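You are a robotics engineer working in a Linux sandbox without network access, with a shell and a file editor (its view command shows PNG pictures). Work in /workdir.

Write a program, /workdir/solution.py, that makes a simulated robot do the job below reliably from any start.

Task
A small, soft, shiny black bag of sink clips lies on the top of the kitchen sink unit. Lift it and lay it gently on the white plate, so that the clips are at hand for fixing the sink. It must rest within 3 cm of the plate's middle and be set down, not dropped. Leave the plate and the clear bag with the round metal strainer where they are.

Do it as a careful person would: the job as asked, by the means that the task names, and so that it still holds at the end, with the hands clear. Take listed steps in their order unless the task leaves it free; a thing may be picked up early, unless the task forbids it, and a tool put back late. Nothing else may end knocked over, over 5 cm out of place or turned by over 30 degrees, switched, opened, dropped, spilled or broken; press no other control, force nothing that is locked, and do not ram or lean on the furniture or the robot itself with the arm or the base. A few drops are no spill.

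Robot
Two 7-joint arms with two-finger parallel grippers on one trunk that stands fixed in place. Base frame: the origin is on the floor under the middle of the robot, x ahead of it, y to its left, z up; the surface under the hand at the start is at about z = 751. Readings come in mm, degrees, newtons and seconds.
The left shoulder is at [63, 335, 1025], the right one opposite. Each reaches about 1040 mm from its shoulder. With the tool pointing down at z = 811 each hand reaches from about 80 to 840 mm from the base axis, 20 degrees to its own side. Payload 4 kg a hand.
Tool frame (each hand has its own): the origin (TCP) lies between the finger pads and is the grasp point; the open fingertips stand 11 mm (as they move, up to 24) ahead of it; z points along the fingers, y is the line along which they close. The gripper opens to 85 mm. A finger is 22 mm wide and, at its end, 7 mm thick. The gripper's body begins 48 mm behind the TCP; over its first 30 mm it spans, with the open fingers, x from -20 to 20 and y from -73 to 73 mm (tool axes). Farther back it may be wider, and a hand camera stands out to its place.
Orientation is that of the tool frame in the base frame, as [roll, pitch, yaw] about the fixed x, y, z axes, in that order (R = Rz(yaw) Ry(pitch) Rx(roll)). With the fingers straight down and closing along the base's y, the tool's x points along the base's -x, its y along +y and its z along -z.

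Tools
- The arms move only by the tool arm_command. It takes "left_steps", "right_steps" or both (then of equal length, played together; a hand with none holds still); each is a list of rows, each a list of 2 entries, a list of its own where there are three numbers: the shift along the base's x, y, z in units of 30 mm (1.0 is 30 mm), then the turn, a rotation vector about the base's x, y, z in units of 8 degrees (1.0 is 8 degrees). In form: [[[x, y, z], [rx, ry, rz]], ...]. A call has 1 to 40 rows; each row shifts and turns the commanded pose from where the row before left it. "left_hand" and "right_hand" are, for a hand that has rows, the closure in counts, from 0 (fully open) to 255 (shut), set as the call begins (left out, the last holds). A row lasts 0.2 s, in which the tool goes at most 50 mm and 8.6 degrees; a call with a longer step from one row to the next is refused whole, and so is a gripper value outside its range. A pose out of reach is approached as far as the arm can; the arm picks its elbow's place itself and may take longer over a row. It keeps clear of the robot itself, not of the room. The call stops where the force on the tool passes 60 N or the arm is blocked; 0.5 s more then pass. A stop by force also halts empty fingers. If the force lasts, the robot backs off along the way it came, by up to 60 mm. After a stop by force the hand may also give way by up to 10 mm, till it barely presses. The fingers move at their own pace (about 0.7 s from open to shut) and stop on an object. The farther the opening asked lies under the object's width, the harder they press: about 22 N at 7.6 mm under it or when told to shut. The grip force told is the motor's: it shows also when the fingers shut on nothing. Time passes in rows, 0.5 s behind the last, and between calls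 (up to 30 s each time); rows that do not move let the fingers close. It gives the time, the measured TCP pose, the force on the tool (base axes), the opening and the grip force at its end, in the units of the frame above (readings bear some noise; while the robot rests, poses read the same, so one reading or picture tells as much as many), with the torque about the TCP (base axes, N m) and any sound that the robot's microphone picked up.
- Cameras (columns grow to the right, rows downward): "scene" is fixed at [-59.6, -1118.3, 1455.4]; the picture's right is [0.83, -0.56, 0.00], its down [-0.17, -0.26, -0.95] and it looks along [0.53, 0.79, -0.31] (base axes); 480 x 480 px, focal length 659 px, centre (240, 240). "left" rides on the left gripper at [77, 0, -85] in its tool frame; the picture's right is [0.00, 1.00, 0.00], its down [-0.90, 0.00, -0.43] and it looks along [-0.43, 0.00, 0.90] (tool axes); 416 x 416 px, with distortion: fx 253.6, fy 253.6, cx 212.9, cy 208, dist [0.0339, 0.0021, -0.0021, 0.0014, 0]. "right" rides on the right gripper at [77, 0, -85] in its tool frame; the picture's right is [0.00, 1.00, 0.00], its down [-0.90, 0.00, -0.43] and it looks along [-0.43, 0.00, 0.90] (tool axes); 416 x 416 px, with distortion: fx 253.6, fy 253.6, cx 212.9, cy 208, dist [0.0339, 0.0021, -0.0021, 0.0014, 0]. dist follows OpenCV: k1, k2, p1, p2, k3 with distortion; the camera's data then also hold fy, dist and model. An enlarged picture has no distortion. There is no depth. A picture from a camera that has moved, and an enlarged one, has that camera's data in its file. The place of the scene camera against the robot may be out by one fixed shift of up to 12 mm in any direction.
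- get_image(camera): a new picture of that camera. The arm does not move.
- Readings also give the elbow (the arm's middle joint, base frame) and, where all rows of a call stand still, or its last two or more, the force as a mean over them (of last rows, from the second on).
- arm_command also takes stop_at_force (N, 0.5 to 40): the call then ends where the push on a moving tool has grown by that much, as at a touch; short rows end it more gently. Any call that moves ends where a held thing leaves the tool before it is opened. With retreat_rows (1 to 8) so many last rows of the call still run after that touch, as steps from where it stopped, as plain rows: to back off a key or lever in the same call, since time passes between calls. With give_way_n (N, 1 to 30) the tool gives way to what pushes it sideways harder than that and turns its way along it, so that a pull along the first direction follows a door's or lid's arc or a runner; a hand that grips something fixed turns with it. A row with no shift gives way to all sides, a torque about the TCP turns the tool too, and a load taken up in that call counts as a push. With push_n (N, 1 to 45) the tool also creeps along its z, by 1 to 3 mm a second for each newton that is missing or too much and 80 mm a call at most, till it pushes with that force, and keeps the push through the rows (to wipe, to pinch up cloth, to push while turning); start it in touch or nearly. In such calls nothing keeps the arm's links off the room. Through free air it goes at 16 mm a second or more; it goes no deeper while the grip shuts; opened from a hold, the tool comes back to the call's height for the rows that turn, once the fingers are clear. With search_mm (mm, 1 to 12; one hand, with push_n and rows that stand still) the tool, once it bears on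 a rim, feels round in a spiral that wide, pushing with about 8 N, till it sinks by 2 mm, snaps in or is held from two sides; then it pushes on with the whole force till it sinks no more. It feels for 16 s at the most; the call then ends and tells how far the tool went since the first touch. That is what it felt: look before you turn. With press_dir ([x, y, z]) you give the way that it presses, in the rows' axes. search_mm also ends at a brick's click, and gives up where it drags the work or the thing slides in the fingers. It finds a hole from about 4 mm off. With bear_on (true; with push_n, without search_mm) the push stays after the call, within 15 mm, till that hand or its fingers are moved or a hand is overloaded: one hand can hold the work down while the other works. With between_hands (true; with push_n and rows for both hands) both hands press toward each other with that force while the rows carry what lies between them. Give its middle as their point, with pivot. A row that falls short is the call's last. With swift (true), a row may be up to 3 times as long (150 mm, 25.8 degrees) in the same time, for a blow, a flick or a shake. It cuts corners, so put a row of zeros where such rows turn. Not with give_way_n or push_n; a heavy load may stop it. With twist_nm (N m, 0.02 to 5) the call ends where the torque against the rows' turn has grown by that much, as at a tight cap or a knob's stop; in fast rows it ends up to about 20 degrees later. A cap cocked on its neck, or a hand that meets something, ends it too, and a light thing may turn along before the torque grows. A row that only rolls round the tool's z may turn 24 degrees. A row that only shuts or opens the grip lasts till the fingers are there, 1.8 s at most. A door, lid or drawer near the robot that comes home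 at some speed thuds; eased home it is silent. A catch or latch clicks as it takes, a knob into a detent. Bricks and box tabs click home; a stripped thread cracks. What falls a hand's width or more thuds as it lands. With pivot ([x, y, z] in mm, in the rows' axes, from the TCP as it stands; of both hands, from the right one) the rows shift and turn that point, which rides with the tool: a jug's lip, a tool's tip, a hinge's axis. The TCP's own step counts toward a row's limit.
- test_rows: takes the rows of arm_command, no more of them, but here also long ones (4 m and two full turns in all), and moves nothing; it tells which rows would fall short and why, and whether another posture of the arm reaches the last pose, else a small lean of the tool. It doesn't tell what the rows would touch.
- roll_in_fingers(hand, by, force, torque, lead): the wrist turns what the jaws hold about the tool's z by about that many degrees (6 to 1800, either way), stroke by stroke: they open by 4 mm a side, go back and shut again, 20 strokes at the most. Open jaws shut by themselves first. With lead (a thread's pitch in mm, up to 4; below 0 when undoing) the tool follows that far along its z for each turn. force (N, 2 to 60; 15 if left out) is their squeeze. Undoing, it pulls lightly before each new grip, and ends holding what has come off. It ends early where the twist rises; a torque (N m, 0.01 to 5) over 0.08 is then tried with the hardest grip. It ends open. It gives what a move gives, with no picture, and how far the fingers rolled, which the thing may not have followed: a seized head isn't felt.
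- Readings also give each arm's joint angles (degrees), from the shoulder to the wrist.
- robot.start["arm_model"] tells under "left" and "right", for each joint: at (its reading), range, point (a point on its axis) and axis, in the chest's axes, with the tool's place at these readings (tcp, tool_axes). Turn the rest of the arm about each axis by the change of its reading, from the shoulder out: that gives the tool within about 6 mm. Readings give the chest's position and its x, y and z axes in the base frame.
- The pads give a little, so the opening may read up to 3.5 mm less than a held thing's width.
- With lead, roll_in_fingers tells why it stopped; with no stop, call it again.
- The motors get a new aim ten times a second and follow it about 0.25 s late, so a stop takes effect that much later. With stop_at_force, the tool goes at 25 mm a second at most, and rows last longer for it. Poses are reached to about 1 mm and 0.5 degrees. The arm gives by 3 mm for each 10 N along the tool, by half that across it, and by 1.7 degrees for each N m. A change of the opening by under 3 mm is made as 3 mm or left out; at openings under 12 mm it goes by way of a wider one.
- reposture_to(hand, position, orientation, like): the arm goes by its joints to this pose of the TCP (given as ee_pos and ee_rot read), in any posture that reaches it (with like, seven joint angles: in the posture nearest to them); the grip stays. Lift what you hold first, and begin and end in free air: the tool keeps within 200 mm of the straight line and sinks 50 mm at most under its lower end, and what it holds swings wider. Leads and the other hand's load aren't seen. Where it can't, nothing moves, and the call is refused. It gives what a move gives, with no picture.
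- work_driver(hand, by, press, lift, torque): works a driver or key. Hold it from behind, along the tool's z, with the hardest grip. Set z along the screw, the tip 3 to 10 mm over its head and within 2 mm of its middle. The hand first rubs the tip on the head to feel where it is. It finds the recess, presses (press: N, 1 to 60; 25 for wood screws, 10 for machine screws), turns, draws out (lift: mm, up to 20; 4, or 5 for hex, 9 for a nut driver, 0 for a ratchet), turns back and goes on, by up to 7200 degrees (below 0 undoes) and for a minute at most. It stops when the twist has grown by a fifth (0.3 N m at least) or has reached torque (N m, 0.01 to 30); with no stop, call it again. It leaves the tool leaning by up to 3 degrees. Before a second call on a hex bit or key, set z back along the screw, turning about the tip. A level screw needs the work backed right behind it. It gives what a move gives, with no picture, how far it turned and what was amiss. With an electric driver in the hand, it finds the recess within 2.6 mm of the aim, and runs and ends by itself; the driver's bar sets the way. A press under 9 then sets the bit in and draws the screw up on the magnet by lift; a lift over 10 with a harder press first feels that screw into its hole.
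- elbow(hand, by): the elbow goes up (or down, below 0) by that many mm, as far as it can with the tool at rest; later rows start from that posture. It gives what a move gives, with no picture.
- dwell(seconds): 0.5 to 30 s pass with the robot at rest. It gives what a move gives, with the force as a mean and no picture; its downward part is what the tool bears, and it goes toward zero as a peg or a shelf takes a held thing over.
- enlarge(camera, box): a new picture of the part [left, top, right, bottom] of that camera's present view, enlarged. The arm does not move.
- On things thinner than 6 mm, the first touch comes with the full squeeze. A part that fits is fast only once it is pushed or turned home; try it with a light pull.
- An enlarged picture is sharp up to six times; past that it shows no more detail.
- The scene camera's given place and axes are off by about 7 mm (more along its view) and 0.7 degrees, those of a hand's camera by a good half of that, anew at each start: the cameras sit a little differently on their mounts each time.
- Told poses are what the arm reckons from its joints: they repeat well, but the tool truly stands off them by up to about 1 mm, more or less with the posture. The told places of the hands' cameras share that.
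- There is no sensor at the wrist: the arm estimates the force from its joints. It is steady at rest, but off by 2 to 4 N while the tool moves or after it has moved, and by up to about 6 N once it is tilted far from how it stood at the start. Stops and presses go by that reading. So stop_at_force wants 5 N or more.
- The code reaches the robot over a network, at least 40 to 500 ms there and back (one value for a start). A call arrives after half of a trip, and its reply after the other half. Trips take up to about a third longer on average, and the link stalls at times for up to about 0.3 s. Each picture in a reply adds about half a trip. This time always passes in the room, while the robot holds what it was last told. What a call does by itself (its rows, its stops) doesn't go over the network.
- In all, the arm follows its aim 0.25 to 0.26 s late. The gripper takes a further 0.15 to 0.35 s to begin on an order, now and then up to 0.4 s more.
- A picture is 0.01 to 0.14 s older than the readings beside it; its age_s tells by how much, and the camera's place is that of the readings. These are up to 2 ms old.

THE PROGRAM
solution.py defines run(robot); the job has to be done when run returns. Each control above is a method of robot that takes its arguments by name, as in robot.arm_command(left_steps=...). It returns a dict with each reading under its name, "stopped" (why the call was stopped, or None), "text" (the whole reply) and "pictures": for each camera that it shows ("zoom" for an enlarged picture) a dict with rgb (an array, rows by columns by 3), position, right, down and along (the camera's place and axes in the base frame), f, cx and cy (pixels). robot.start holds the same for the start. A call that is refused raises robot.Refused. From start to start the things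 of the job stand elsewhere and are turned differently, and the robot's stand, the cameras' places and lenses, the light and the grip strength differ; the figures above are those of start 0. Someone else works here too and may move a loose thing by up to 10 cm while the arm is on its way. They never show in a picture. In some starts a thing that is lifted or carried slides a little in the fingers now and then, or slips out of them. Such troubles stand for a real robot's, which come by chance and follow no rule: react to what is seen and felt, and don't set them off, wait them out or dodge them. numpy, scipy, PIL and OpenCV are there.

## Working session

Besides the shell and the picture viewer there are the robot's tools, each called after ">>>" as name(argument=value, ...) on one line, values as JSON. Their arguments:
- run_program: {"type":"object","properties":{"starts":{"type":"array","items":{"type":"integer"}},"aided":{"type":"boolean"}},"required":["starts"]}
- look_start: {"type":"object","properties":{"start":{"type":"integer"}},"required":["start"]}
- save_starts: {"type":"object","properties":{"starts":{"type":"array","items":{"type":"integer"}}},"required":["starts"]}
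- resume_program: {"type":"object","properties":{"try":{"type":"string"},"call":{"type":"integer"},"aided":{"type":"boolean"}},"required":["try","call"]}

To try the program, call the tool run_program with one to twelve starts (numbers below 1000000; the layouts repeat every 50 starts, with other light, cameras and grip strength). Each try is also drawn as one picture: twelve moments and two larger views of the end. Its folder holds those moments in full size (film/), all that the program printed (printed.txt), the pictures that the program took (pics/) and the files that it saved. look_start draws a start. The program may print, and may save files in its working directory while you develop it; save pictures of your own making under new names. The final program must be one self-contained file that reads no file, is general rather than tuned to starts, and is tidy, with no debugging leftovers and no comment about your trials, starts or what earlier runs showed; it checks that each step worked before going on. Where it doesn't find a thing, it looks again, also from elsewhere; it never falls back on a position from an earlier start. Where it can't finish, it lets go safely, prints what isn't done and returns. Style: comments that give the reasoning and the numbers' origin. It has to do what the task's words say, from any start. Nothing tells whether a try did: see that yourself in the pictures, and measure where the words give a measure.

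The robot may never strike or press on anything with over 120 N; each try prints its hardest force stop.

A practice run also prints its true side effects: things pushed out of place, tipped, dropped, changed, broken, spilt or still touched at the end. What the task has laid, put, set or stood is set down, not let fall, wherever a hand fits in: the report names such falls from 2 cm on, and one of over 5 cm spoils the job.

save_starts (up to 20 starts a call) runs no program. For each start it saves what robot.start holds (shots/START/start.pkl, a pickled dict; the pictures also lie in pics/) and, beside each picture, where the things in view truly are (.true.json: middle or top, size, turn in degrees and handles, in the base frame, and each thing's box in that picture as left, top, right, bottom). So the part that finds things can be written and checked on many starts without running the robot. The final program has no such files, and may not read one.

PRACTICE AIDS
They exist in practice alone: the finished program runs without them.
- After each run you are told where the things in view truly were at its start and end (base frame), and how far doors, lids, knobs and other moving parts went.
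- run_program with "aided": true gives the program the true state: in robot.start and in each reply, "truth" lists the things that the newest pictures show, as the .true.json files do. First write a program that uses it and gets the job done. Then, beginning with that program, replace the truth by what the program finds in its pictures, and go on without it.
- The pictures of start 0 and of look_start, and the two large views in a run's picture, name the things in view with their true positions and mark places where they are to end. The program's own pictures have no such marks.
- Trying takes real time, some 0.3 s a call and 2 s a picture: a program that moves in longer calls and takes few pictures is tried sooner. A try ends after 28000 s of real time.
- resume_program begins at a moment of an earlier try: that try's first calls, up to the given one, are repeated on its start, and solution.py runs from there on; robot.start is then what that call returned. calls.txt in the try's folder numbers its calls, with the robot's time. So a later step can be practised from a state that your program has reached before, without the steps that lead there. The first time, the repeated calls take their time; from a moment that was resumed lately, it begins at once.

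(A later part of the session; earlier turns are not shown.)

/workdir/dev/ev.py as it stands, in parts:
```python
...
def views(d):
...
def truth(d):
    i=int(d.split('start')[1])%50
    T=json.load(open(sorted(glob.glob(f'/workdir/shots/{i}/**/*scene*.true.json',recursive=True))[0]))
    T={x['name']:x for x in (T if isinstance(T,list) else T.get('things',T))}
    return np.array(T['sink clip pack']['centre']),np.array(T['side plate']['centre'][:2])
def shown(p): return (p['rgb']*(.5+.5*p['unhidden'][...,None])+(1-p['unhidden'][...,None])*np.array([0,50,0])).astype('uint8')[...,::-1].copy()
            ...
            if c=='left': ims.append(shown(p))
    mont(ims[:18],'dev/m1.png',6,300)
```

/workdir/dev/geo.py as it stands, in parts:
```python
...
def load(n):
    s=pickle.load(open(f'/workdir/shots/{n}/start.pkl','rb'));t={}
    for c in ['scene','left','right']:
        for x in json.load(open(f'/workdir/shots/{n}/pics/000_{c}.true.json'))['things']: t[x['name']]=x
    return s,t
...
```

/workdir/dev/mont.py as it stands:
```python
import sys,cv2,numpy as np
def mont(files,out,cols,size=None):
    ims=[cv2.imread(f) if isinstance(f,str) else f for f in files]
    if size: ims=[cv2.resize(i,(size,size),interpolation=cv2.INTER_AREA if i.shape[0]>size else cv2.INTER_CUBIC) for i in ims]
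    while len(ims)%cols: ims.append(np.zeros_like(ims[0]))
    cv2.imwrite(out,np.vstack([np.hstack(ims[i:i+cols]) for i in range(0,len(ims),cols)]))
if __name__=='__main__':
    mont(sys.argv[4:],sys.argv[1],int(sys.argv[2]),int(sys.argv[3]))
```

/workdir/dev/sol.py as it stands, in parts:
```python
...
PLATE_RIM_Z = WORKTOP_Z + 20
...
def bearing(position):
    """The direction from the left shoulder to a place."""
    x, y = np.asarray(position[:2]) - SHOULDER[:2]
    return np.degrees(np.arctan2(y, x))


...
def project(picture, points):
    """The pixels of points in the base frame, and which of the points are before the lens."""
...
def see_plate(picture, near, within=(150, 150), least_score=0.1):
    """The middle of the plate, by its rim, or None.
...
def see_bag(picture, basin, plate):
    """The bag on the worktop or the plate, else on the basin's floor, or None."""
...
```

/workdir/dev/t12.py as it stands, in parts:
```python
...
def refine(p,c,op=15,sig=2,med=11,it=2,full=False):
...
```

>>> run_program(starts=[500,511,700,705,708,712,716,718,750,756,758,764], aided=true)

```text
start 500: the program ran to its end; ended at 41 s after 22 calls; force stops 0; side effects: none; picture: runs/015_start500/film.png
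truly, at the start (base frame, mm): sink clip pack middle [674.0, 297.0, 947.0]; side plate middle [594.0, -336.0, 927.0], turned -128.0 degrees; strainer kit bag middle [420.0, 320.0, 935.0]; bagged sink strainer middle [420.0, 320.0, 928.0], turned -90.0 degrees
truly, at the end (base frame, mm): sink clip pack middle [597.0, -338.0, 948.0]; side plate middle [594.0, -336.0, 927.0], turned -128.0 degrees
Done: the bag lies 7 mm from the plate's middle.

start 511: the program ran to its end; ended at 51 s after 22 calls; force stops 0; side effects: none; picture: runs/015_start511/film.png
truly, at the start (base frame, mm): sink clip pack middle [624.0, 347.0, 947.0]; side plate middle [328.0, -288.0, 927.0], turned -57.0 degrees; strainer kit bag middle [370.0, 370.0, 935.0]; bagged sink strainer middle [370.0, 370.0, 928.0], turned -90.0 degrees
truly, at the end (base frame, mm): sink clip pack middle [329.0, -285.0, 949.0]; side plate middle [328.0, -288.0, 927.0], turned -57.0 degrees
Done: the bag lies 11 mm from the plate's middle.

start 700: the program ran to its end; ended at 47 s after 22 calls; force stops 0; side effects: none; picture: runs/015_start700/film.png
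truly, at the start (base frame, mm): sink clip pack middle [674.0, 297.0, 947.0]; side plate middle [594.0, -336.0, 927.0], turned -128.0 degrees; strainer kit bag middle [420.0, 320.0, 935.0]; bagged sink strainer middle [420.0, 320.0, 928.0], turned -90.0 degrees
truly, at the end (base frame, mm): sink clip pack middle [595.0, -339.0, 949.0]; side plate middle [594.0, -336.0, 927.0], turned -128.0 degrees
Done: the bag lies 4 mm from the plate's middle.

start 705: the program ran to its end; ended at 50 s after 22 calls; force stops 0; side effects: none; picture: runs/015_start705/film.png
truly, at the start (base frame, mm): sink clip pack middle [674.0, 347.0, 947.0]; side plate middle [665.0, -315.0, 927.0], turned 65.0 degrees; strainer kit bag middle [420.0, 370.0, 935.0]; bagged sink strainer middle [420.0, 370.0, 928.0], turned -90.0 degrees
truly, at the end (base frame, mm): sink clip pack middle [665.0, -312.0, 948.0]; side plate middle [665.0, -315.0, 927.0], turned 65.0 degrees
Done: the bag lies 9 mm from the plate's middle.

start 708: the program ran to its end; ended at 44 s after 22 calls; force stops 0; side effects: none; picture: runs/015_start708/film.png
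truly, at the start (base frame, mm): sink clip pack middle [624.0, 347.0, 947.0]; side plate middle [474.0, -317.0, 927.0], turned -153.0 degrees; strainer kit bag middle [370.0, 370.0, 935.0]; bagged sink strainer middle [370.0, 370.0, 928.0], turned -90.0 degrees
truly, at the end (base frame, mm): sink clip pack middle [480.0, -314.0, 949.0]; side plate middle [474.0, -317.0, 927.0], turned -153.0 degrees
Done: the bag lies 12 mm from the plate's middle.

start 712: the program ran to its end; ended at 68 s after 34 calls; force stops 0; side effects: none; picture: runs/015_start712/film.png
truly, at the start (base frame, mm): sink clip pack middle [674.0, 347.0, 947.0]; side plate middle [626.0, -298.0, 927.0], turned 132.0 degrees; strainer kit bag middle [420.0, 370.0, 935.0]; bagged sink strainer middle [420.0, 370.0, 928.0], turned -90.0 degrees
truly, at the end (base frame, mm): sink clip pack middle [633.0, -291.0, 948.0]; side plate middle [626.0, -298.0, 927.0], turned 132.0 degrees
Looking for the bag again: it is not in the fingers.
Done: the bag lies 15 mm from the plate's middle.

start 716: the program ran to its end; ended at 44 s after 22 calls; force stops 0; side effects: none; picture: runs/015_start716/film.png
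truly, at the start (base frame, mm): sink clip pack middle [624.0, 397.0, 947.0]; side plate middle [630.0, -270.0, 927.0], turned 175.0 degrees; strainer kit bag middle [370.0, 420.0, 935.0]; bagged sink strainer middle [370.0, 420.0, 928.0], turned -90.0 degrees
truly, at the end (base frame, mm): sink clip pack middle [634.0, -276.0, 949.0]; side plate middle [630.0, -270.0, 927.0], turned 175.0 degrees
Done: the bag lies 2 mm from the plate's middle.

start 718: the program ran to its end; ended at 41 s after 22 calls; force stops 0; side effects: none; picture: runs/015_start718/film.png
truly, at the start (base frame, mm): sink clip pack middle [774.0, 347.0, 947.0]; side plate middle [561.0, -301.0, 927.0], turned 112.0 degrees; strainer kit bag middle [520.0, 370.0, 935.0]; bagged sink strainer middle [520.0, 370.0, 928.0], turned -90.0 degrees
truly, at the end (base frame, mm): sink clip pack middle [551.0, -305.0, 949.0]; side plate middle [561.0, -301.0, 927.0], turned 112.0 degrees
Done: the bag lies 6 mm from the plate's middle.

start 750: the program ran to its end; ended at 46 s after 22 calls; force stops 0; side effects: none; picture: runs/015_start750/film.png
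truly, at the start (base frame, mm): sink clip pack middle [674.0, 297.0, 947.0]; side plate middle [594.0, -336.0, 927.0], turned -128.0 degrees; strainer kit bag middle [420.0, 320.0, 935.0]; bagged sink strainer middle [420.0, 320.0, 928.0], turned -90.0 degrees
truly, at the end (base frame, mm): sink clip pack middle [603.0, -333.0, 948.0]; side plate middle [594.0, -336.0, 927.0], turned -128.0 degrees
Done: the bag lies 14 mm from the plate's middle.

start 756: the program ran to its end; ended at 48 s after 22 calls; force stops 0; side effects: none; picture: runs/015_start756/film.png
truly, at the start (base frame, mm): sink clip pack middle [624.0, 297.0, 947.0]; side plate middle [542.0, -335.0, 927.0], turned -58.0 degrees; strainer kit bag middle [370.0, 320.0, 935.0]; bagged sink strainer middle [370.0, 320.0, 928.0], turned -90.0 degrees
truly, at the end (base frame, mm): sink clip pack middle [542.0, -337.0, 950.0]; side plate middle [542.0, -335.0, 927.0], turned -58.0 degrees
Done: the bag lies 4 mm from the plate's middle.

start 758: the program ran to its end; ended at 46 s after 22 calls; force stops 0; side effects: none; picture: runs/015_start758/film.png
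truly, at the start (base frame, mm): sink clip pack middle [624.0, 347.0, 947.0]; side plate middle [474.0, -317.0, 927.0], turned -153.0 degrees; strainer kit bag middle [370.0, 370.0, 935.0]; bagged sink strainer middle [370.0, 370.0, 928.0], turned -90.0 degrees
truly, at the end (base frame, mm): sink clip pack middle [474.0, -322.0, 949.0]; side plate middle [474.0, -317.0, 927.0], turned -153.0 degrees
Done: the bag lies 3 mm from the plate's middle.

start 764: the program ran to its end; ended at 43 s after 22 calls; force stops 0; side effects: none; picture: runs/015_start764/film.png
truly, at the start (base frame, mm): sink clip pack middle [624.0, 297.0, 947.0]; side plate middle [579.0, -328.0, 927.0], turned 162.0 degrees; strainer kit bag middle [370.0, 320.0, 935.0]; bagged sink strainer middle [370.0, 320.0, 928.0], turned -90.0 degrees
truly, at the end (base frame, mm): sink clip pack middle [585.0, -332.0, 948.0]; side plate middle [579.0, -328.0, 927.0], turned 162.0 degrees
Done: the bag lies 10 mm from the plate's middle.
```

```bash
cd /workdir; cat > dev/dumpt.py <<'EOF'
import pickle,sys,numpy as np
L=pickle.load(open(sys.argv[1]+'/log.pkl','rb'))
for i,(n,k,o) in enumerate(L):
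    T={x['name']:x for x in o.get('truth',[])}; tb=[T[x]['centre'] for x in ('sink clip pack','side plate') if x in T]
    if n in('get_image',): print(i,n,k,tb); continue
    h='right' if 'right_steps' in k else 'left'
    print(i,n[:6],h[0],len(k.get(h+'_steps',[])),k.get(h+'_hand'),k.get('stop_at_force',''),'t',o['clock'],o[h+'_ee_pos'],'F',o[h+'_force'],'w',o[h+'_gripper_width'],o[h+'_grip_force'],(o['stopped'] or '')[:60],[v for kk,v in o.items() if 'sound' in kk] or '',tb)
EOF
python dev/dumpt.py runs/015_start712; python dev/dumpt.py runs/014_start614
```

```text
0 start l 0 None  t 0.0 [428.4, 165.7, 1133.6] F [0.0, 0.0, 0.0] w 85.3 0.2   [[674.0, 347.0, 947.0], [626.0, -298.0, 927.0]]
1 arm_co r 5 0  t 3.2 [300.6, -309.4, 1180.2] F [1.1, 0.1, 0.2] w 85.3 0.1   [[674.0, 347.0, 947.0], [626.0, -298.0, 927.0]]
2 get_image {'camera': 'right'} [[674.0, 347.0, 947.0], [626.0, -298.0, 927.0]]
3 arm_co r 7 0  t 6.3 [270.7, -549.9, 1189.2] F [0.2, 1.0, 0.2] w 85.3 0.1   [[674.0, 347.0, 947.0], [626.0, -298.0, 927.0]]
4 arm_co l 3 0  t 7.7 [329.3, 180.1, 1110.2] F [-1.8, 1.4, -0.7] w 85.3 0.1   [[674.0, 347.0, 947.0], [626.0, -298.0, 927.0]]
5 repost l 0 None  t 15.6 [520.2, 259.5, 1069.4] F [-2.2, 0.4, -1.5] w 85.3 0.1   [[674.0, 347.0, 947.0], [626.0, -298.0, 927.0]]
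6 get_image {'camera': 'left'} [[674.0, 347.0, 947.0], [626.0, -298.0, 927.0]]
7 arm_co l 5 0  t 18.2 [675.8, 343.6, 1042.7] F [-1.5, 2.0, -1.6] w 85.3 0.2   [[674.0, 347.0, 947.0], [626.0, -298.0, 927.0]]
8 get_image {'camera': 'left'} [[674.0, 347.0, 947.0], [626.0, -298.0, 927.0]]
9 arm_co l 3 0  t 20.0 [679.6, 346.4, 1001.2] F [-2.7, 3.1, -0.4] w 85.3 0.1   [[674.0, 347.0, 947.0], [626.0, -298.0, 927.0]]
10 arm_co l 11 0 10 t 22.8 [679.0, 347.3, 945.4] F [-1.6, 1.2, -1.0] w 85.3 0.4   [[674.0, 347.0, 943.0], [626.0, -298.0, 927.0]]
11 arm_co l 5 140  t 24.9 [680.0, 347.8, 959.9] F [-3.3, 2.2, 5.2] w 41.2 12.5   [[681.0, 349.0, 950.0], [626.0, -298.0, 927.0]]
12 arm_co l 6 140  t 26.7 [679.7, 346.6, 1013.1] F [-2.6, 1.1, -4.2] w 39.6 10.1   [[681.0, 348.0, 999.0], [626.0, -298.0, 927.0]]
13 arm_co l 23 140  t 32.6 [558.3, -204.9, 1012.8] F [-2.8, 3.2, -1.7] w 39.6 9.6   [[560.0, -205.0, 999.0], [626.0, -298.0, 927.0]]
14 get_image {'camera': 'left'} [[560.0, -205.0, 999.0], [626.0, -298.0, 927.0]]
15 arm_co l 5 140  t 35.4 [626.4, -291.1, 1013.9] F [-3.8, 1.8, -1.9] w 37.9 0.2 stopped in row 5 (left hand): the held thing left the tool;   [[620.0, -305.0, 948.0], [626.0, -298.0, 927.0]]
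16 arm_co l 5 175  t 38.0 [626.1, -292.2, 1013.9] F [-3.8, 0.3, -1.3] w 27.2 0.2   [[620.0, -305.0, 948.0], [626.0, -298.0, 927.0]]
17 arm_co l 5 210  t 40.0 [626.1, -291.8, 1013.1] F [-1.7, 1.7, -0.8] w 15.3 0.1   [[620.0, -305.0, 948.0], [626.0, -298.0, 927.0]]
18 arm_co l 5 0  t 42.6 [626.0, -291.8, 1012.9] F [-1.7, 1.7, -0.8] w 85.3 0.2   [[620.0, -305.0, 948.0], [626.0, -298.0, 927.0]]
19 arm_co l 2 0  t 43.6 [625.7, -291.4, 1041.6] F [-2.0, 1.5, -0.2] w 85.3 0.1   [[620.0, -305.0, 948.0], [626.0, -298.0, 927.0]]
20 get_image {'camera': 'left'} [[620.0, -305.0, 948.0], [626.0, -298.0, 927.0]]
21 arm_co l 3 0  t 45.3 [627.6, -297.7, 999.9] F [-2.5, 2.2, 2.1] w 85.3 0.2   [[620.0, -305.0, 948.0], [626.0, -298.0, 927.0]]
22 arm_co l 11 0 10 t 48.1 [626.8, -298.5, 946.4] F [-3.7, 0.7, 3.2] w 85.3 0.2   [[617.0, -303.0, 949.0], [626.0, -298.0, 927.0]]
23 arm_co l 5 140  t 50.2 [627.3, -298.7, 962.5] F [-3.5, 3.3, 8.5] w 41.6 20.6   [[625.0, -304.0, 956.0], [626.0, -298.0, 927.0]]
24 arm_co l 6 140  t 52.0 [626.9, -298.2, 1010.9] F [-3.1, 1.9, -1.5] w 40.0 9.6   [[626.0, -304.0, 1000.0], [626.0, -298.0, 927.0]]
25 arm_co l 6 140  t 53.8 [541.0, -199.3, 1011.4] F [-4.2, 3.8, -1.8] w 40.0 9.7   [[540.0, -204.0, 1000.0], [626.0, -298.0, 927.0]]
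26 get_image {'camera': 'left'} [[540.0, -204.0, 999.0], [626.0, -298.0, 927.0]]
27 arm_co l 6 140  t 56.1 [624.7, -294.0, 1012.3] F [-3.2, 3.2, -2.4] w 40.0 9.8   [[623.0, -300.0, 1000.0], [626.0, -298.0, 927.0]]
28 get_image {'camera': 'left'} [[623.0, -300.0, 1000.0], [626.0, -298.0, 927.0]]
29 arm_co l 1 140  t 57.1 [627.3, -294.1, 1011.4] F [-4.5, 2.5, -1.7] w 40.0 9.3   [[626.0, -299.0, 999.0], [626.0, -298.0, 927.0]]
30 arm_co l 15 140 5 t 60.5 [627.8, -294.2, 971.4] F [-1.5, 2.6, 2.5] w 40.5 10.6 stopped in row 14 (left hand): the force on the tool changed  [[626.0, -300.0, 961.0], [626.0, -298.0, 927.0]]
31 arm_co l 5 0  t 63.3 [627.1, -294.1, 965.4] F [-3.6, 2.6, -0.3] w 85.3 0.5   [[633.0, -292.0, 948.0], [626.0, -298.0, 927.0]]
32 arm_co l 8 0  t 65.5 [626.8, -294.0, 1045.1] F [-3.2, 1.6, -1.6] w 85.3 0.0   [[633.0, -291.0, 948.0], [626.0, -298.0, 927.0]]
33 get_image {'camera': 'left'} [[633.0, -291.0, 948.0], [626.0, -298.0, 927.0]]
34 arm_co l 3 0  t 68.1 [560.2, -220.1, 1072.9] F [-2.7, 2.1, -0.2] w 85.3 0.1   [[633.0, -291.0, 948.0], [626.0, -298.0, 927.0]]
0 start l 0 None  t 0.0 [337.1, 167.2, 1210.5] F [0.0, 0.0, 0.0] w 85.2 0.1   [[624.0, 297.0, 947.0], [579.0, -328.0, 927.0]]
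1 arm_co r 6 0  t 3.2 [300.1, -357.0, 1180.2] F [0.0, -1.3, -1.8] w 85.2 0.0   [[624.0, 297.0, 947.0], [579.0, -328.0, 927.0]]
2 get_image {'camera': 'right'} [[624.0, 297.0, 947.0], [579.0, -328.0, 927.0]]
3 arm_co r 5 0  t 5.5 [270.4, -549.4, 1190.5] F [-0.3, 1.4, -1.9] w 85.2 0.1   [[624.0, 297.0, 947.0], [579.0, -328.0, 927.0]]
4 arm_co l 3 0  t 6.9 [329.2, 180.6, 1109.5] F [-1.5, 0.5, 0.7] w 85.2 0.0   [[624.0, 297.0, 947.0], [579.0, -328.0, 927.0]]
5 repost l 0 None  t 13.8 [520.1, 260.0, 1070.2] F [-0.8, 0.8, -1.0] w 85.2 0.1   [[624.0, 297.0, 947.0], [579.0, -328.0, 927.0]]
6 get_image {'camera': 'left'} [[624.0, 297.0, 947.0], [579.0, -328.0, 927.0]]
7 arm_co l 3 0  t 16.7 [628.9, 293.8, 1041.2] F [-0.5, 2.0, 0.9] w 85.2 0.0   [[624.0, 297.0, 947.0], [579.0, -328.0, 927.0]]
8 get_image {'camera': 'left'} [[624.0, 297.0, 947.0], [579.0, -328.0, 927.0]]
9 arm_co l 3 0  t 18.9 [630.2, 299.2, 999.9] F [-1.7, 1.0, 0.1] w 85.2 0.1   [[624.0, 297.0, 947.0], [579.0, -328.0, 927.0]]
10 arm_co l 11 0 10 t 21.9 [630.2, 299.2, 944.8] F [-0.8, -0.7, 1.0] w 85.2 0.0   [[625.0, 296.0, 942.0], [579.0, -328.0, 927.0]]
11 arm_co l 5 140  t 23.7 [630.4, 299.4, 956.8] F [-0.8, 0.5, 2.9] w 46.3 8.9   [[631.0, 301.0, 949.0], [579.0, -328.0, 927.0]]
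12 arm_co l 6 140  t 26.2 [629.8, 299.1, 1011.4] F [0.3, -0.1, -3.0] w 41.3 10.0   [[631.0, 300.0, 1000.0], [579.0, -328.0, 927.0]]
13 arm_co l 22 140  t 31.5 [498.0, -230.8, 1011.2] F [-1.3, 0.7, -1.4] w 41.3 9.0   [[500.0, -231.0, 1000.0], [579.0, -328.0, 927.0]]
14 get_image {'camera': 'left'} [[500.0, -231.0, 1000.0], [579.0, -328.0, 927.0]]
15 arm_co l 6 140  t 34.0 [593.0, -340.4, 1011.9] F [-1.4, 2.3, -1.2] w 41.3 9.9   [[595.0, -341.0, 1000.0], [579.0, -328.0, 927.0]]
16 get_image {'camera': 'left'} [[595.0, -341.0, 1000.0], [579.0, -328.0, 927.0]]
17 arm_co l 6 140  t 36.5 [513.8, -241.9, 1011.8] F [0.6, 1.3, -1.1] w 41.3 9.9   [[516.0, -243.0, 1000.0], [579.0, -328.0, 927.0]]
18 get_image {'camera': 'left'} [[516.0, -243.0, 1000.0], [579.0, -328.0, 927.0]]
19 arm_co l 5 140  t 39.0 [587.7, -336.7, 1011.1] F [-1.8, 0.0, -3.0] w 41.3 9.8   [[590.0, -337.0, 1000.0], [579.0, -328.0, 927.0]]
20 get_image {'camera': 'left'} [[590.0, -337.0, 1000.0], [579.0, -328.0, 927.0]]
21 arm_co l 5 140  t 42.0 [511.2, -237.9, 1012.5] F [-0.3, 0.2, -1.5] w 41.3 9.5   [[513.0, -238.0, 1001.0], [579.0, -328.0, 927.0]]
22 get_image {'camera': 'left'} [[513.0, -238.0, 1001.0], [579.0, -328.0, 927.0]]
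23 arm_co l 6 140  t 44.6 [588.1, -338.3, 1011.7] F [-1.6, 0.2, -1.9] w 41.3 8.9   [[590.0, -339.0, 1000.0], [579.0, -328.0, 927.0]]
24 get_image {'camera': 'left'} [[590.0, -339.0, 1000.0], [579.0, -328.0, 927.0]]
25 arm_co l 15 140 5 t 48.6 [588.0, -338.6, 968.8] F [-1.2, 1.1, 1.7] w 41.3 10.3 stopped in row 13 (left hand): the force on the tool changed  [[590.0, -339.0, 959.0], [579.0, -328.0, 927.0]]
26 arm_co l 5 0  t 51.0 [587.8, -338.4, 964.0] F [-0.4, 1.8, 1.0] w 85.2 0.0   [[590.0, -339.0, 948.0], [579.0, -328.0, 927.0]]
27 arm_co l 9 0  t 53.6 [587.6, -338.3, 1045.1] F [-1.0, -0.7, -1.0] w 85.2 0.1   [[590.0, -339.0, 948.0], [579.0, -328.0, 927.0]]
28 get_image {'camera': 'left'} [[590.0, -339.0, 948.0], [579.0, -328.0, 927.0]]
29 arm_co l 3 0  t 56.6 [527.2, -259.0, 1072.2] F [-0.9, 1.9, 2.6] w 85.2 0.0   [[590.0, -339.0, 948.0], [579.0, -328.0, 927.0]]
```

View /workdir/runs/015_start712/film.png

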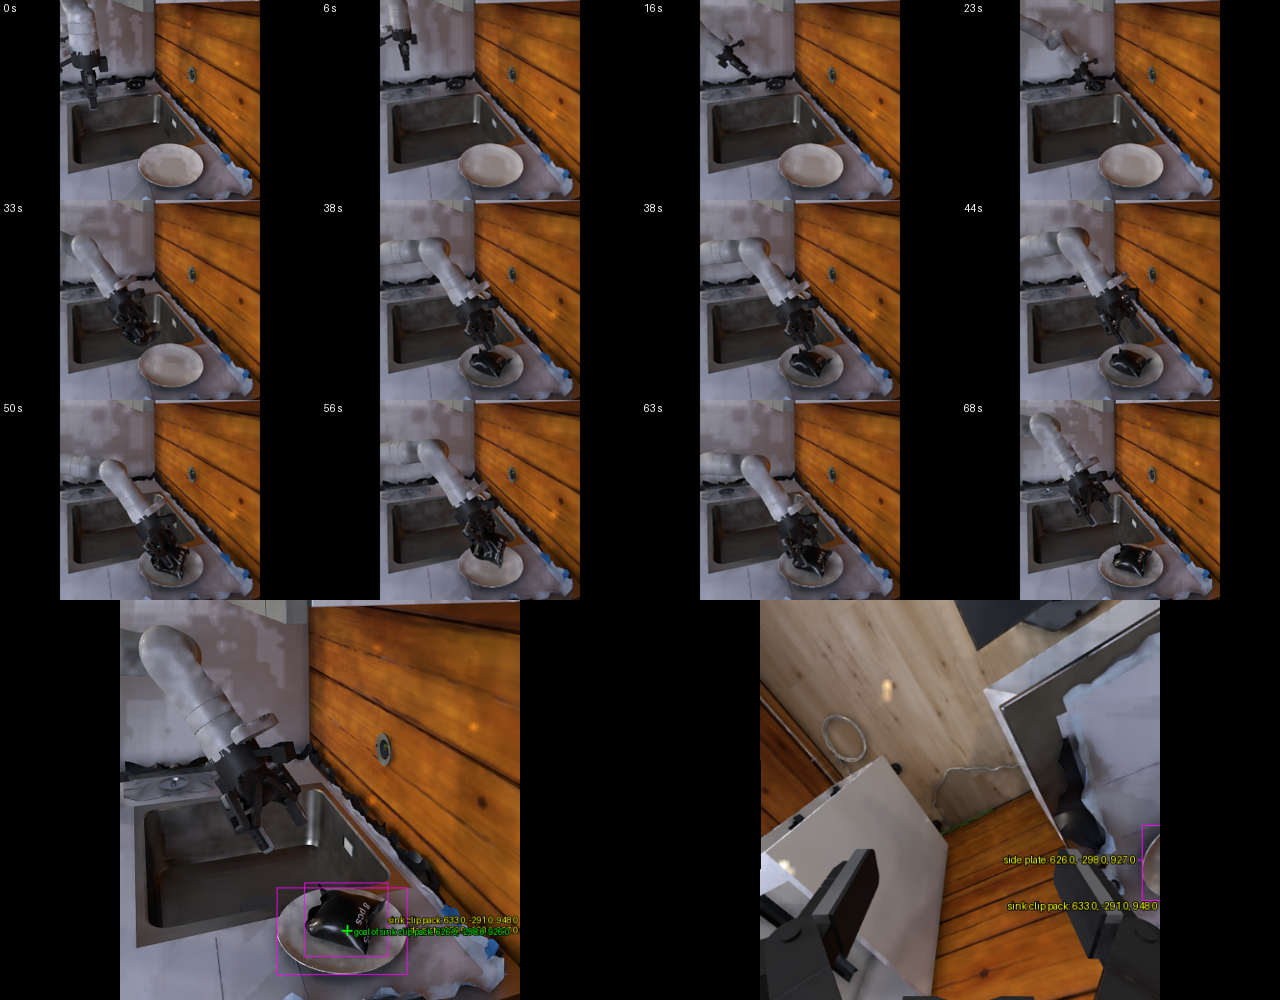

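```bash
cd /workdir; cat > dev/mk.py <<'EOF'
from ev import *
# dataset of left-camera pictures with the truth, from aided runs
out=[]
for d in sorted(sum([glob.glob('runs/%s_*'%r) for r in sys.argv[1:]],[])):
    L=pickle.load(open(d+'/log.pkl','rb')); T0={x['name']:x for x in L[0][2]['truth']}
    b0,pl0=truth(d); B=b0[:2]-[674,297]+[561,-18]
    for i,c,p,S in views(d):
        if i==0: continue
        T={x['name']:x for x in L[i][2]['truth']}
        if 'shift' in p: p=dict(p,position=p['position']-p['shift']); 
        if 'sink clip pack' not in T or 'side plate' not in T: print('miss',d,i); continue
        out.append(dict(d=d[5:],i=i,c=c,p=p,B=B,bag=np.array(T['sink clip pack']['centre']),pl=np.array(T['side plate']['centre'][:2]),tcp=np.array(S[c+'_ee_pos']),w=S[c+'_gripper_width']))
pickle.dump(out,open('dev/E.pkl','wb')); print(len(out))
EOF
python dev/mk.py 013 014 015
cat > dev/t13.py <<'EOF'
from ev import *
np.set_printoptions(suppress=True,precision=1,linewidth=200,floatmode='fixed',sign=' ')
E=pickle.load(open('dev/E.pkl','rb')); res={}
for e in E:
    dist=np.linalg.norm(e['tcp'][:2]-e['pl'])
    tag='right' if e['c']=='right' else ('short' if dist>60 else 'above') if e['w']<70 else 'up' if dist<60 else None
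    if not tag: continue
    m=see_plate(e['p'],e['pl']+[5,-7]); 
    if m is None: print('none',tag,e['d'],e['i']); continue
    h=np.radians(bearing(e['pl'])); M=np.array([[np.cos(h),np.sin(h)],[-np.sin(h),np.cos(h)]])
    x=M@(m-e['pl']); res.setdefault(tag,[]).append(x)
    if np.linalg.norm(x)>9: print(tag,e['d'],e['i'],x)
for k,v in res.items(): print(k,len(v),np.mean(v,0),np.std(v,0),np.linalg.norm(v,axis=1).max().round())
EOF
python dev/t13.py
```

```text
262
right 013_start600 2 [ 4.8  7.7]
short 013_start608 14 [ 8.8 -6.7]
up 013_start608 21 [ 2.2 -9.7]
up 013_start608 22 [ 2.2 -9.7]
short 013_start608 29 [ 7.7 -8.4]
none above 013_start608 31
short 013_start608 33 [ 7.7 -8.4]
none above 013_start608 35
short 013_start608 37 [ 6.0 -7.3]
none above 013_start608 39
short 013_start608 50 [  6.6 -10.1]
none above 013_start608 52
short 013_start608 54 [ 7.7 -8.4]
none above 013_start608 56
short 013_start608 58 [  6.6 -10.1]
none above 013_start608 60
up 013_start608 65 [ 4.9 -9.0]
short 013_start608 71 [ 7.7 -8.4]
none above 013_start608 73
short 013_start608 75 [ 7.7 -8.4]
none above 013_start608 77
short 013_start608 79 [ 7.7 -8.4]
none above 013_start608 81
up 013_start608 85 [  1.1 -11.3]
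short 013_start609 14 [-8.0  4.2]
short 013_start611 14 [ 11.0   2.9]
short 014_start614 14 [ 16.7   3.5]
none above 014_start614 16
short 014_start614 18 [ 11.1   2.8]
none above 014_start614 20
short 014_start614 22 [ 14.2   0.3]
none above 014_start614 24
right 014_start616 2 [ -3.8 -14.3]
right 014_start655 2 [-6.8 -5.9]
short 015_start511 14 [-8.7  2.6]
short 015_start708 14 [-9.8  5.0]
right 015_start712 2 [  9.2  11.9]
short 015_start718 14 [-12.3  -4.3]
above 015_start718 16 [-7.9 -5.2]
right 015_start756 2 [-5.6  7.7]
right 36 [ 1.0 -0.2] [ 3.3  4.9] 15.0
short 52 [ 1.2 -0.4] [ 6.4  4.7] 17.0
above 39 [-0.2  1.3] [ 3.0  3.6] 9.0
up 51 [-0.1  0.2] [ 3.1  4.7] 11.0
```

```bash
cd /workdir; cat > dev/t14.py <<'EOF'
from ev import *
import sol
E=pickle.load(open('dev/E.pkl','rb')); ims=[]
def score(p,near):
    lo,hi=-1,1
    for _ in range(9):
        m=(lo+hi)/2
        if see_plate(p,near,least_score=m) is None: hi=m
        else: lo=m
    return see_plate(p,near,least_score=-1),lo
seen=set()
for e in E:
    dist=np.linalg.norm(e['tcp'][:2]-e['pl'])
    if e['c']=='left' and e['w']<70 and dist<60 and e['d'] not in seen:
        seen.add(e['d'])
        m,s=score(e['p'],e['pl']+[5,-7]); print(e['d'],e['i'],(m-e['pl']).round(),round(s,2),(e['tcp'][:2]-e['pl']).round())
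        if s<.14:
            im=shown(e['p']); a=np.radians(np.arange(0,360,5))
            for q in project(e['p'],np.c_[e['pl']+100*np.c_[np.cos(a),np.sin(a)],a*0+PLATE_RIM_Z])[0].round().astype(int): cv2.circle(im,tuple(q),1,(0,255,255),-1)
            cv2.putText(im,'%s %.2f'%(e['d'][-3:],s),(5,25),0,.9,(0,255,255),2); ims.append(im)
mont(ims[:12],'dev/m1.png',4,416)
EOF
python dev/t14.py
```

```text
013_start600 16 [3. 5.] 0.2 [2. 9.]
013_start601 16 [3. 1.] 0.19 [ 3. -0.]
013_start602 16 [-5.  1.] 0.2 [-5.  1.]
013_start603 16 [ 1. -1.] 0.17 [ 3. -0.]
013_start604 16 [1. 1.] 0.19 [2. 2.]
013_start605 16 [1. 7.] 0.15 [1. 8.]
013_start606 16 [-1. -1.] 0.21 [-1. -3.]
013_start607 16 [1. 1.] 0.2 [1. 3.]
013_start608 16 [-5. -7.] 0.12 [  2. -13.]
013_start609 16 [1. 5.] 0.23 [-2. 10.]
013_start610 16 [ 1. -3.] 0.2 [ 1. -4.]
013_start611 16 [5. 1.] 0.15 [ 6. -9.]
014_start612 16 [ 3. -1.] 0.14 [ 3. -4.]
014_start613 16 [ 1. -1.] 0.18 [-0.  1.]
014_start614 16 [ 3. -9.] 0.07 [ 14. -12.]
014_start615 16 [-1.  1.] 0.2 [-5.  4.]
014_start616 16 [1. 5.] 0.21 [-1.  8.]
014_start617 16 [-1. -3.] 0.22 [-1. -2.]
014_start618 16 [ 1. -5.] 0.2 [-0. -0.]
014_start619 16 [5. 3.] 0.13 [1. 4.]
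014_start650 16 [-1. -1.] 0.12 [ 3. -6.]
014_start655 16 [-3. -1.] 0.14 [-6.  0.]
014_start662 16 [ 3. -5.] 0.13 [ 2. -4.]
014_start666 16 [ 5. -1.] 0.19 [4. 2.]
015_start500 16 [-3.  5.] 0.19 [-0.  3.]
015_start511 16 [-1.  5.] 0.18 [1. 9.]
015_start700 16 [ 1. -1.] 0.16 [ 2. -2.]
015_start705 16 [-1.  5.] 0.15 [-5.  8.]
015_start708 16 [5. 5.] 0.17 [-0. 12.]
015_start712 28 [3. 3.] 0.11 [-1.  4.]
015_start716 16 [-1. -3.] 0.17 [ 3. -8.]
015_start718 16 [-9.  3.] 0.16 [-11.   6.]
015_start750 16 [7. 3.] 0.14 [4. 5.]
015_start756 16 [-1. -1.] 0.18 [-1.  2.]
015_start758 16 [ 1. -1.] 0.17 [-1. -2.]
015_start764 16 [ 1. -5.] 0.16 [ 2. -5.]
```

View /workdir/dev/m1.png

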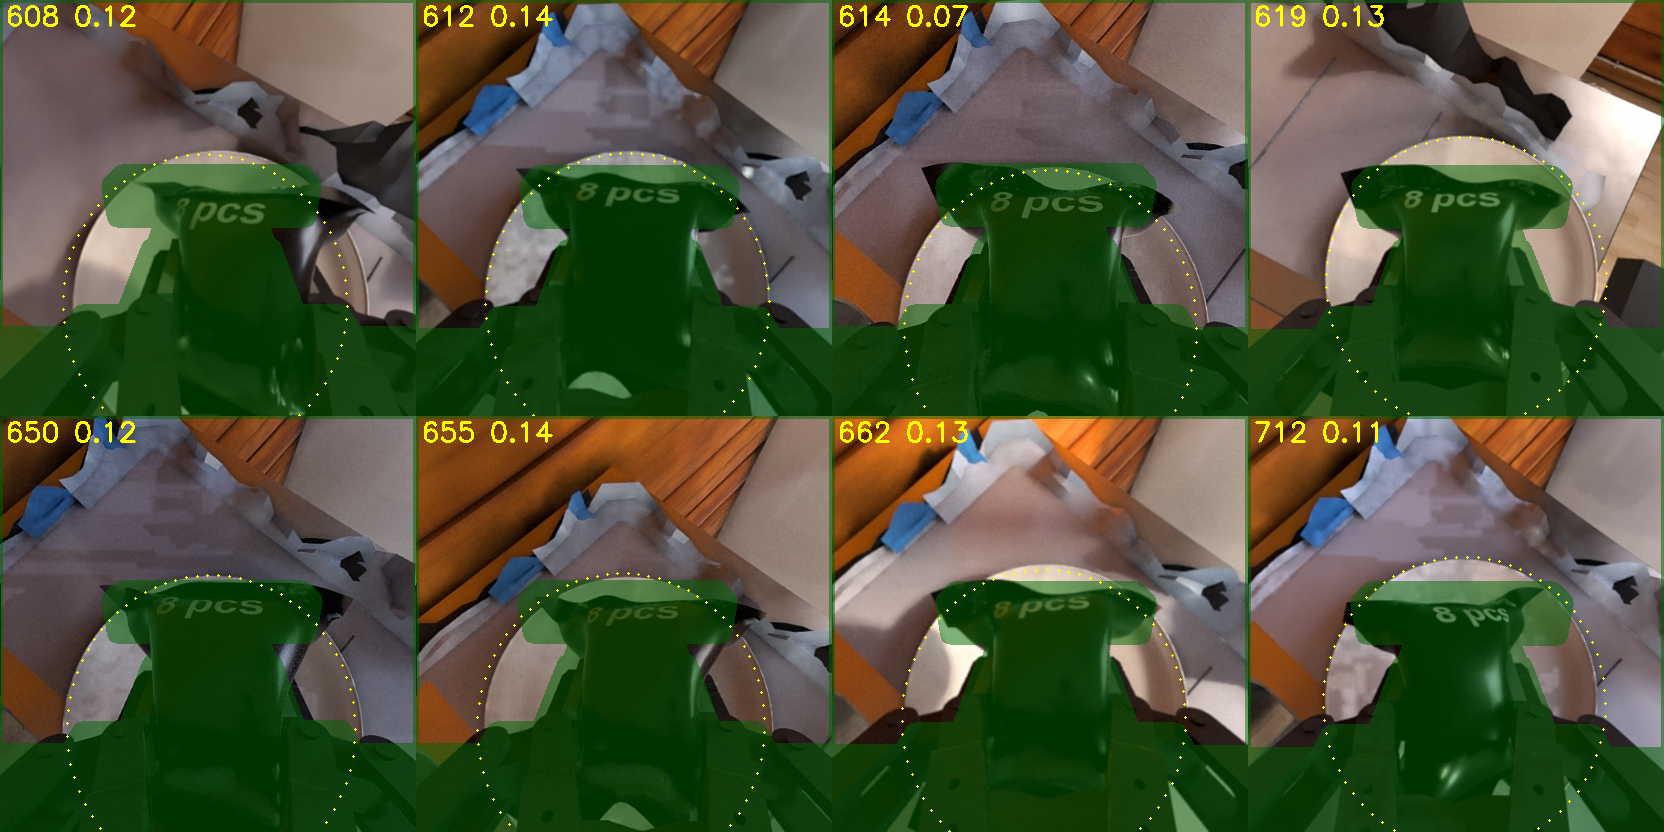

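```bash
cd /workdir; cat > dev/t15.py <<'EOF'
from ev import *
import os
from scipy import ndimage
from t12 import refine
np.set_printoptions(suppress=True,precision=1,linewidth=220,floatmode='fixed',sign=' ')
if not os.path.exists('dev/F.pkl') or os.path.getmtime('dev/F.pkl')<os.path.getmtime('dev/E.pkl'):
    F=[]; last=None
    for e in pickle.load(open('dev/E.pkl','rb')):
        if e['c']!='left' or e['w']<70: continue
        key=(e['d'],tuple(e['tcp']))
        if key==last: continue
        last=key
        r=see_bag(e['p'],e['B'],e['pl']); dist=np.linalg.norm(e['tcp'][:2]-e['bag'][:2])
        if not r: print('none',e['d'],e['i'],dist); continue
        onpl=np.linalg.norm(e['bag'][:2]-e['pl'])<60; off=0
        if onpl:
            m=see_plate(e['p'],e['pl']); off=m-e['pl'] if m is not None else 0
        tag='far' if dist>60 else 'up' if onpl else 'basin' if e['bag'][2]<850 else 'hover' if e['i']<9 else 'odd'
        F.append(dict(e,r=r,tag=tag,t=e['bag'][:2]+off))
    pickle.dump(F,open('dev/F.pkl','wb'))
F=pickle.load(open('dev/F.pkl','rb'))
def show(name,f,lim=None):
    res={}; bad=[]
    for e in F:
        h=np.radians(bearing(e['bag'])); M=np.array([[np.cos(h),np.sin(h)],[-np.sin(h),np.cos(h)]])
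        x=M@(f(e)[:2]-e['t']); res.setdefault(e['tag'],[]).append(x)
        if lim and np.linalg.norm(x)>lim and e['tag']!='far': bad.append((e,x))
    print(name,*[f'{k} {np.mean(v,0)} {np.std(v,0)} {np.linalg.norm(v,axis=1).max():.0f} |' for k,v in sorted(res.items())])
    return bad
if __name__=='__main__':
    show('base',lambda e:e['r'].position)
    for op in (9,15,21):
      for sig in (1,2):
        for it in (2,3):
            show((op,sig,it),lambda e:refine(e['p'],e['r'].position,op,sig,11,it))
EOF
python dev/t15.py
```

```text
base far [-0.1 -4.3] [ 4.5  3.3] 18 | hover [ 1.8  1.8] [ 3.1  2.8] 7 | up [-2.6  6.3] [ 2.7  3.4] 17 |
(9, 1, 2) far [ 2.2 -3.0] [ 4.1  3.2] 11 | hover [-3.0 -0.6] [ 3.1  2.7] 13 | up [-5.4 -1.6] [ 3.2  4.9] 16 |
(9, 1, 3) far [ 2.8 -3.1] [ 4.4  3.2] 11 | hover [-3.1 -0.6] [ 3.2  2.8] 14 | up [-5.7 -1.7] [ 3.3  4.9] 16 |
(9, 2, 2) far [ 1.4 -2.6] [ 4.2  3.3] 11 | hover [-2.1  0.3] [ 3.2  2.8] 12 | up [-4.6 -0.6] [ 3.2  5.2] 17 |
(9, 2, 3) far [ 1.9 -2.5] [ 4.4  3.2] 11 | hover [-2.1  0.4] [ 3.2  2.8] 11 | up [-4.9 -0.7] [ 3.2  5.4] 18 |
(15, 1, 2) far [ 2.3 -2.4] [ 4.5  3.1] 11 | hover [-3.1 -0.8] [ 3.1  2.7] 13 | up [-4.6 -1.6] [ 3.4  4.9] 18 |
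(15, 1, 3) far [ 3.1 -2.6] [ 4.8  3.1] 12 | hover [-3.5 -0.9] [ 3.1  2.9] 13 | up [-4.7 -1.9] [ 3.4  5.0] 18 |
(15, 2, 2) far [ 1.8 -2.0] [ 4.7  3.0] 11 | hover [-2.4 -0.6] [ 3.1  2.9] 13 | up [-4.3 -1.2] [ 3.2  4.8] 18 |
(15, 2, 3) far [ 2.4 -2.1] [ 4.9  3.1] 11 | hover [-2.7 -0.8] [ 3.2  2.9] 13 | up [-4.2 -1.4] [ 3.4  5.0] 18 |
(21, 1, 2) far [ 3.7 -2.2] [ 4.9  3.0] 12 | hover [-2.7 -0.7] [ 2.9  2.8] 11 | up [-4.8 -1.6] [ 3.4  4.7] 19 |
(21, 1, 3) far [ 4.2 -2.4] [ 4.8  3.1] 12 | hover [-3.3 -0.9] [ 3.0  2.9] 12 | up [-4.9 -1.9] [ 3.8  5.3] 22 |
(21, 2, 2) far [ 2.9 -1.7] [ 5.0  3.0] 12 | hover [-1.9 -0.3] [ 2.9  2.8] 11 | up [-4.5 -1.3] [ 3.4  4.9] 18 |
(21, 2, 3) far [ 3.4 -2.0] [ 5.1  3.3] 12 | hover [-2.3 -0.5] [ 2.8  2.7] 11 | up [-4.7 -1.5] [ 3.9  5.1] 22 |
```

```bash
cd /workdir; cat > dev/t16.py <<'EOF'
from t15 import *
def draw(bad,f,name='dev/m1.png'):
    ims=[]
    for e,x in bad[:15]:
        p=e['p']; im=cv2.resize(p['rgb'][...,::-1],None,fx=2,fy=2,interpolation=cv2.INTER_CUBIC); im=(255*(im/255.)**.7).astype('uint8')
        P=lambda x:(2*project(p,np.atleast_2d(x))[0]+.5).round().astype(int)
        c2,E=f(e)
        for q in P(E): cv2.circle(im,tuple(q),2,(0,255,0),-1)
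        cv2.circle(im,tuple(P(e['r'].position)[0]),6,(0,0,255),-1); cv2.circle(im,tuple(P(c2)[0]),6,(0,255,0),-1)
        t=P(np.append(e['t'],c2[2]))[0]; cv2.circle(im,tuple(t),6,(255,255,0),-1)
        im=cv2.getRectSubPix(im,(480,480),(float(t[0]),float(t[1])))
        cv2.putText(im,'%s %d %s z%d'%(e['d'][-3:],e['i'],x.round().astype(int),e['bag'][2]),(5,25),0,.9,(0,255,255),2); ims.append(im)
    mont(ims,name,5,360)
if __name__=='__main__':
    f=lambda e:refine(e['p'],e['r'].position,full=True)
    bad=show('r',lambda e:f(e)[0],9)+show('b',lambda e:e['r'].position,11)
    draw(bad,f)
EOF
python dev/t16.py
```

```text
r far [ 1.8 -2.0] [ 4.7  3.0] 11 | hover [-2.4 -0.6] [ 3.1  2.9] 13 | up [-4.3 -1.2] [ 3.2  4.8] 18 |
b far [-0.1 -4.3] [ 4.5  3.3] 18 | hover [ 1.8  1.8] [ 3.1  2.8] 7 | up [-2.6  6.3] [ 2.7  3.4] 17 |
```

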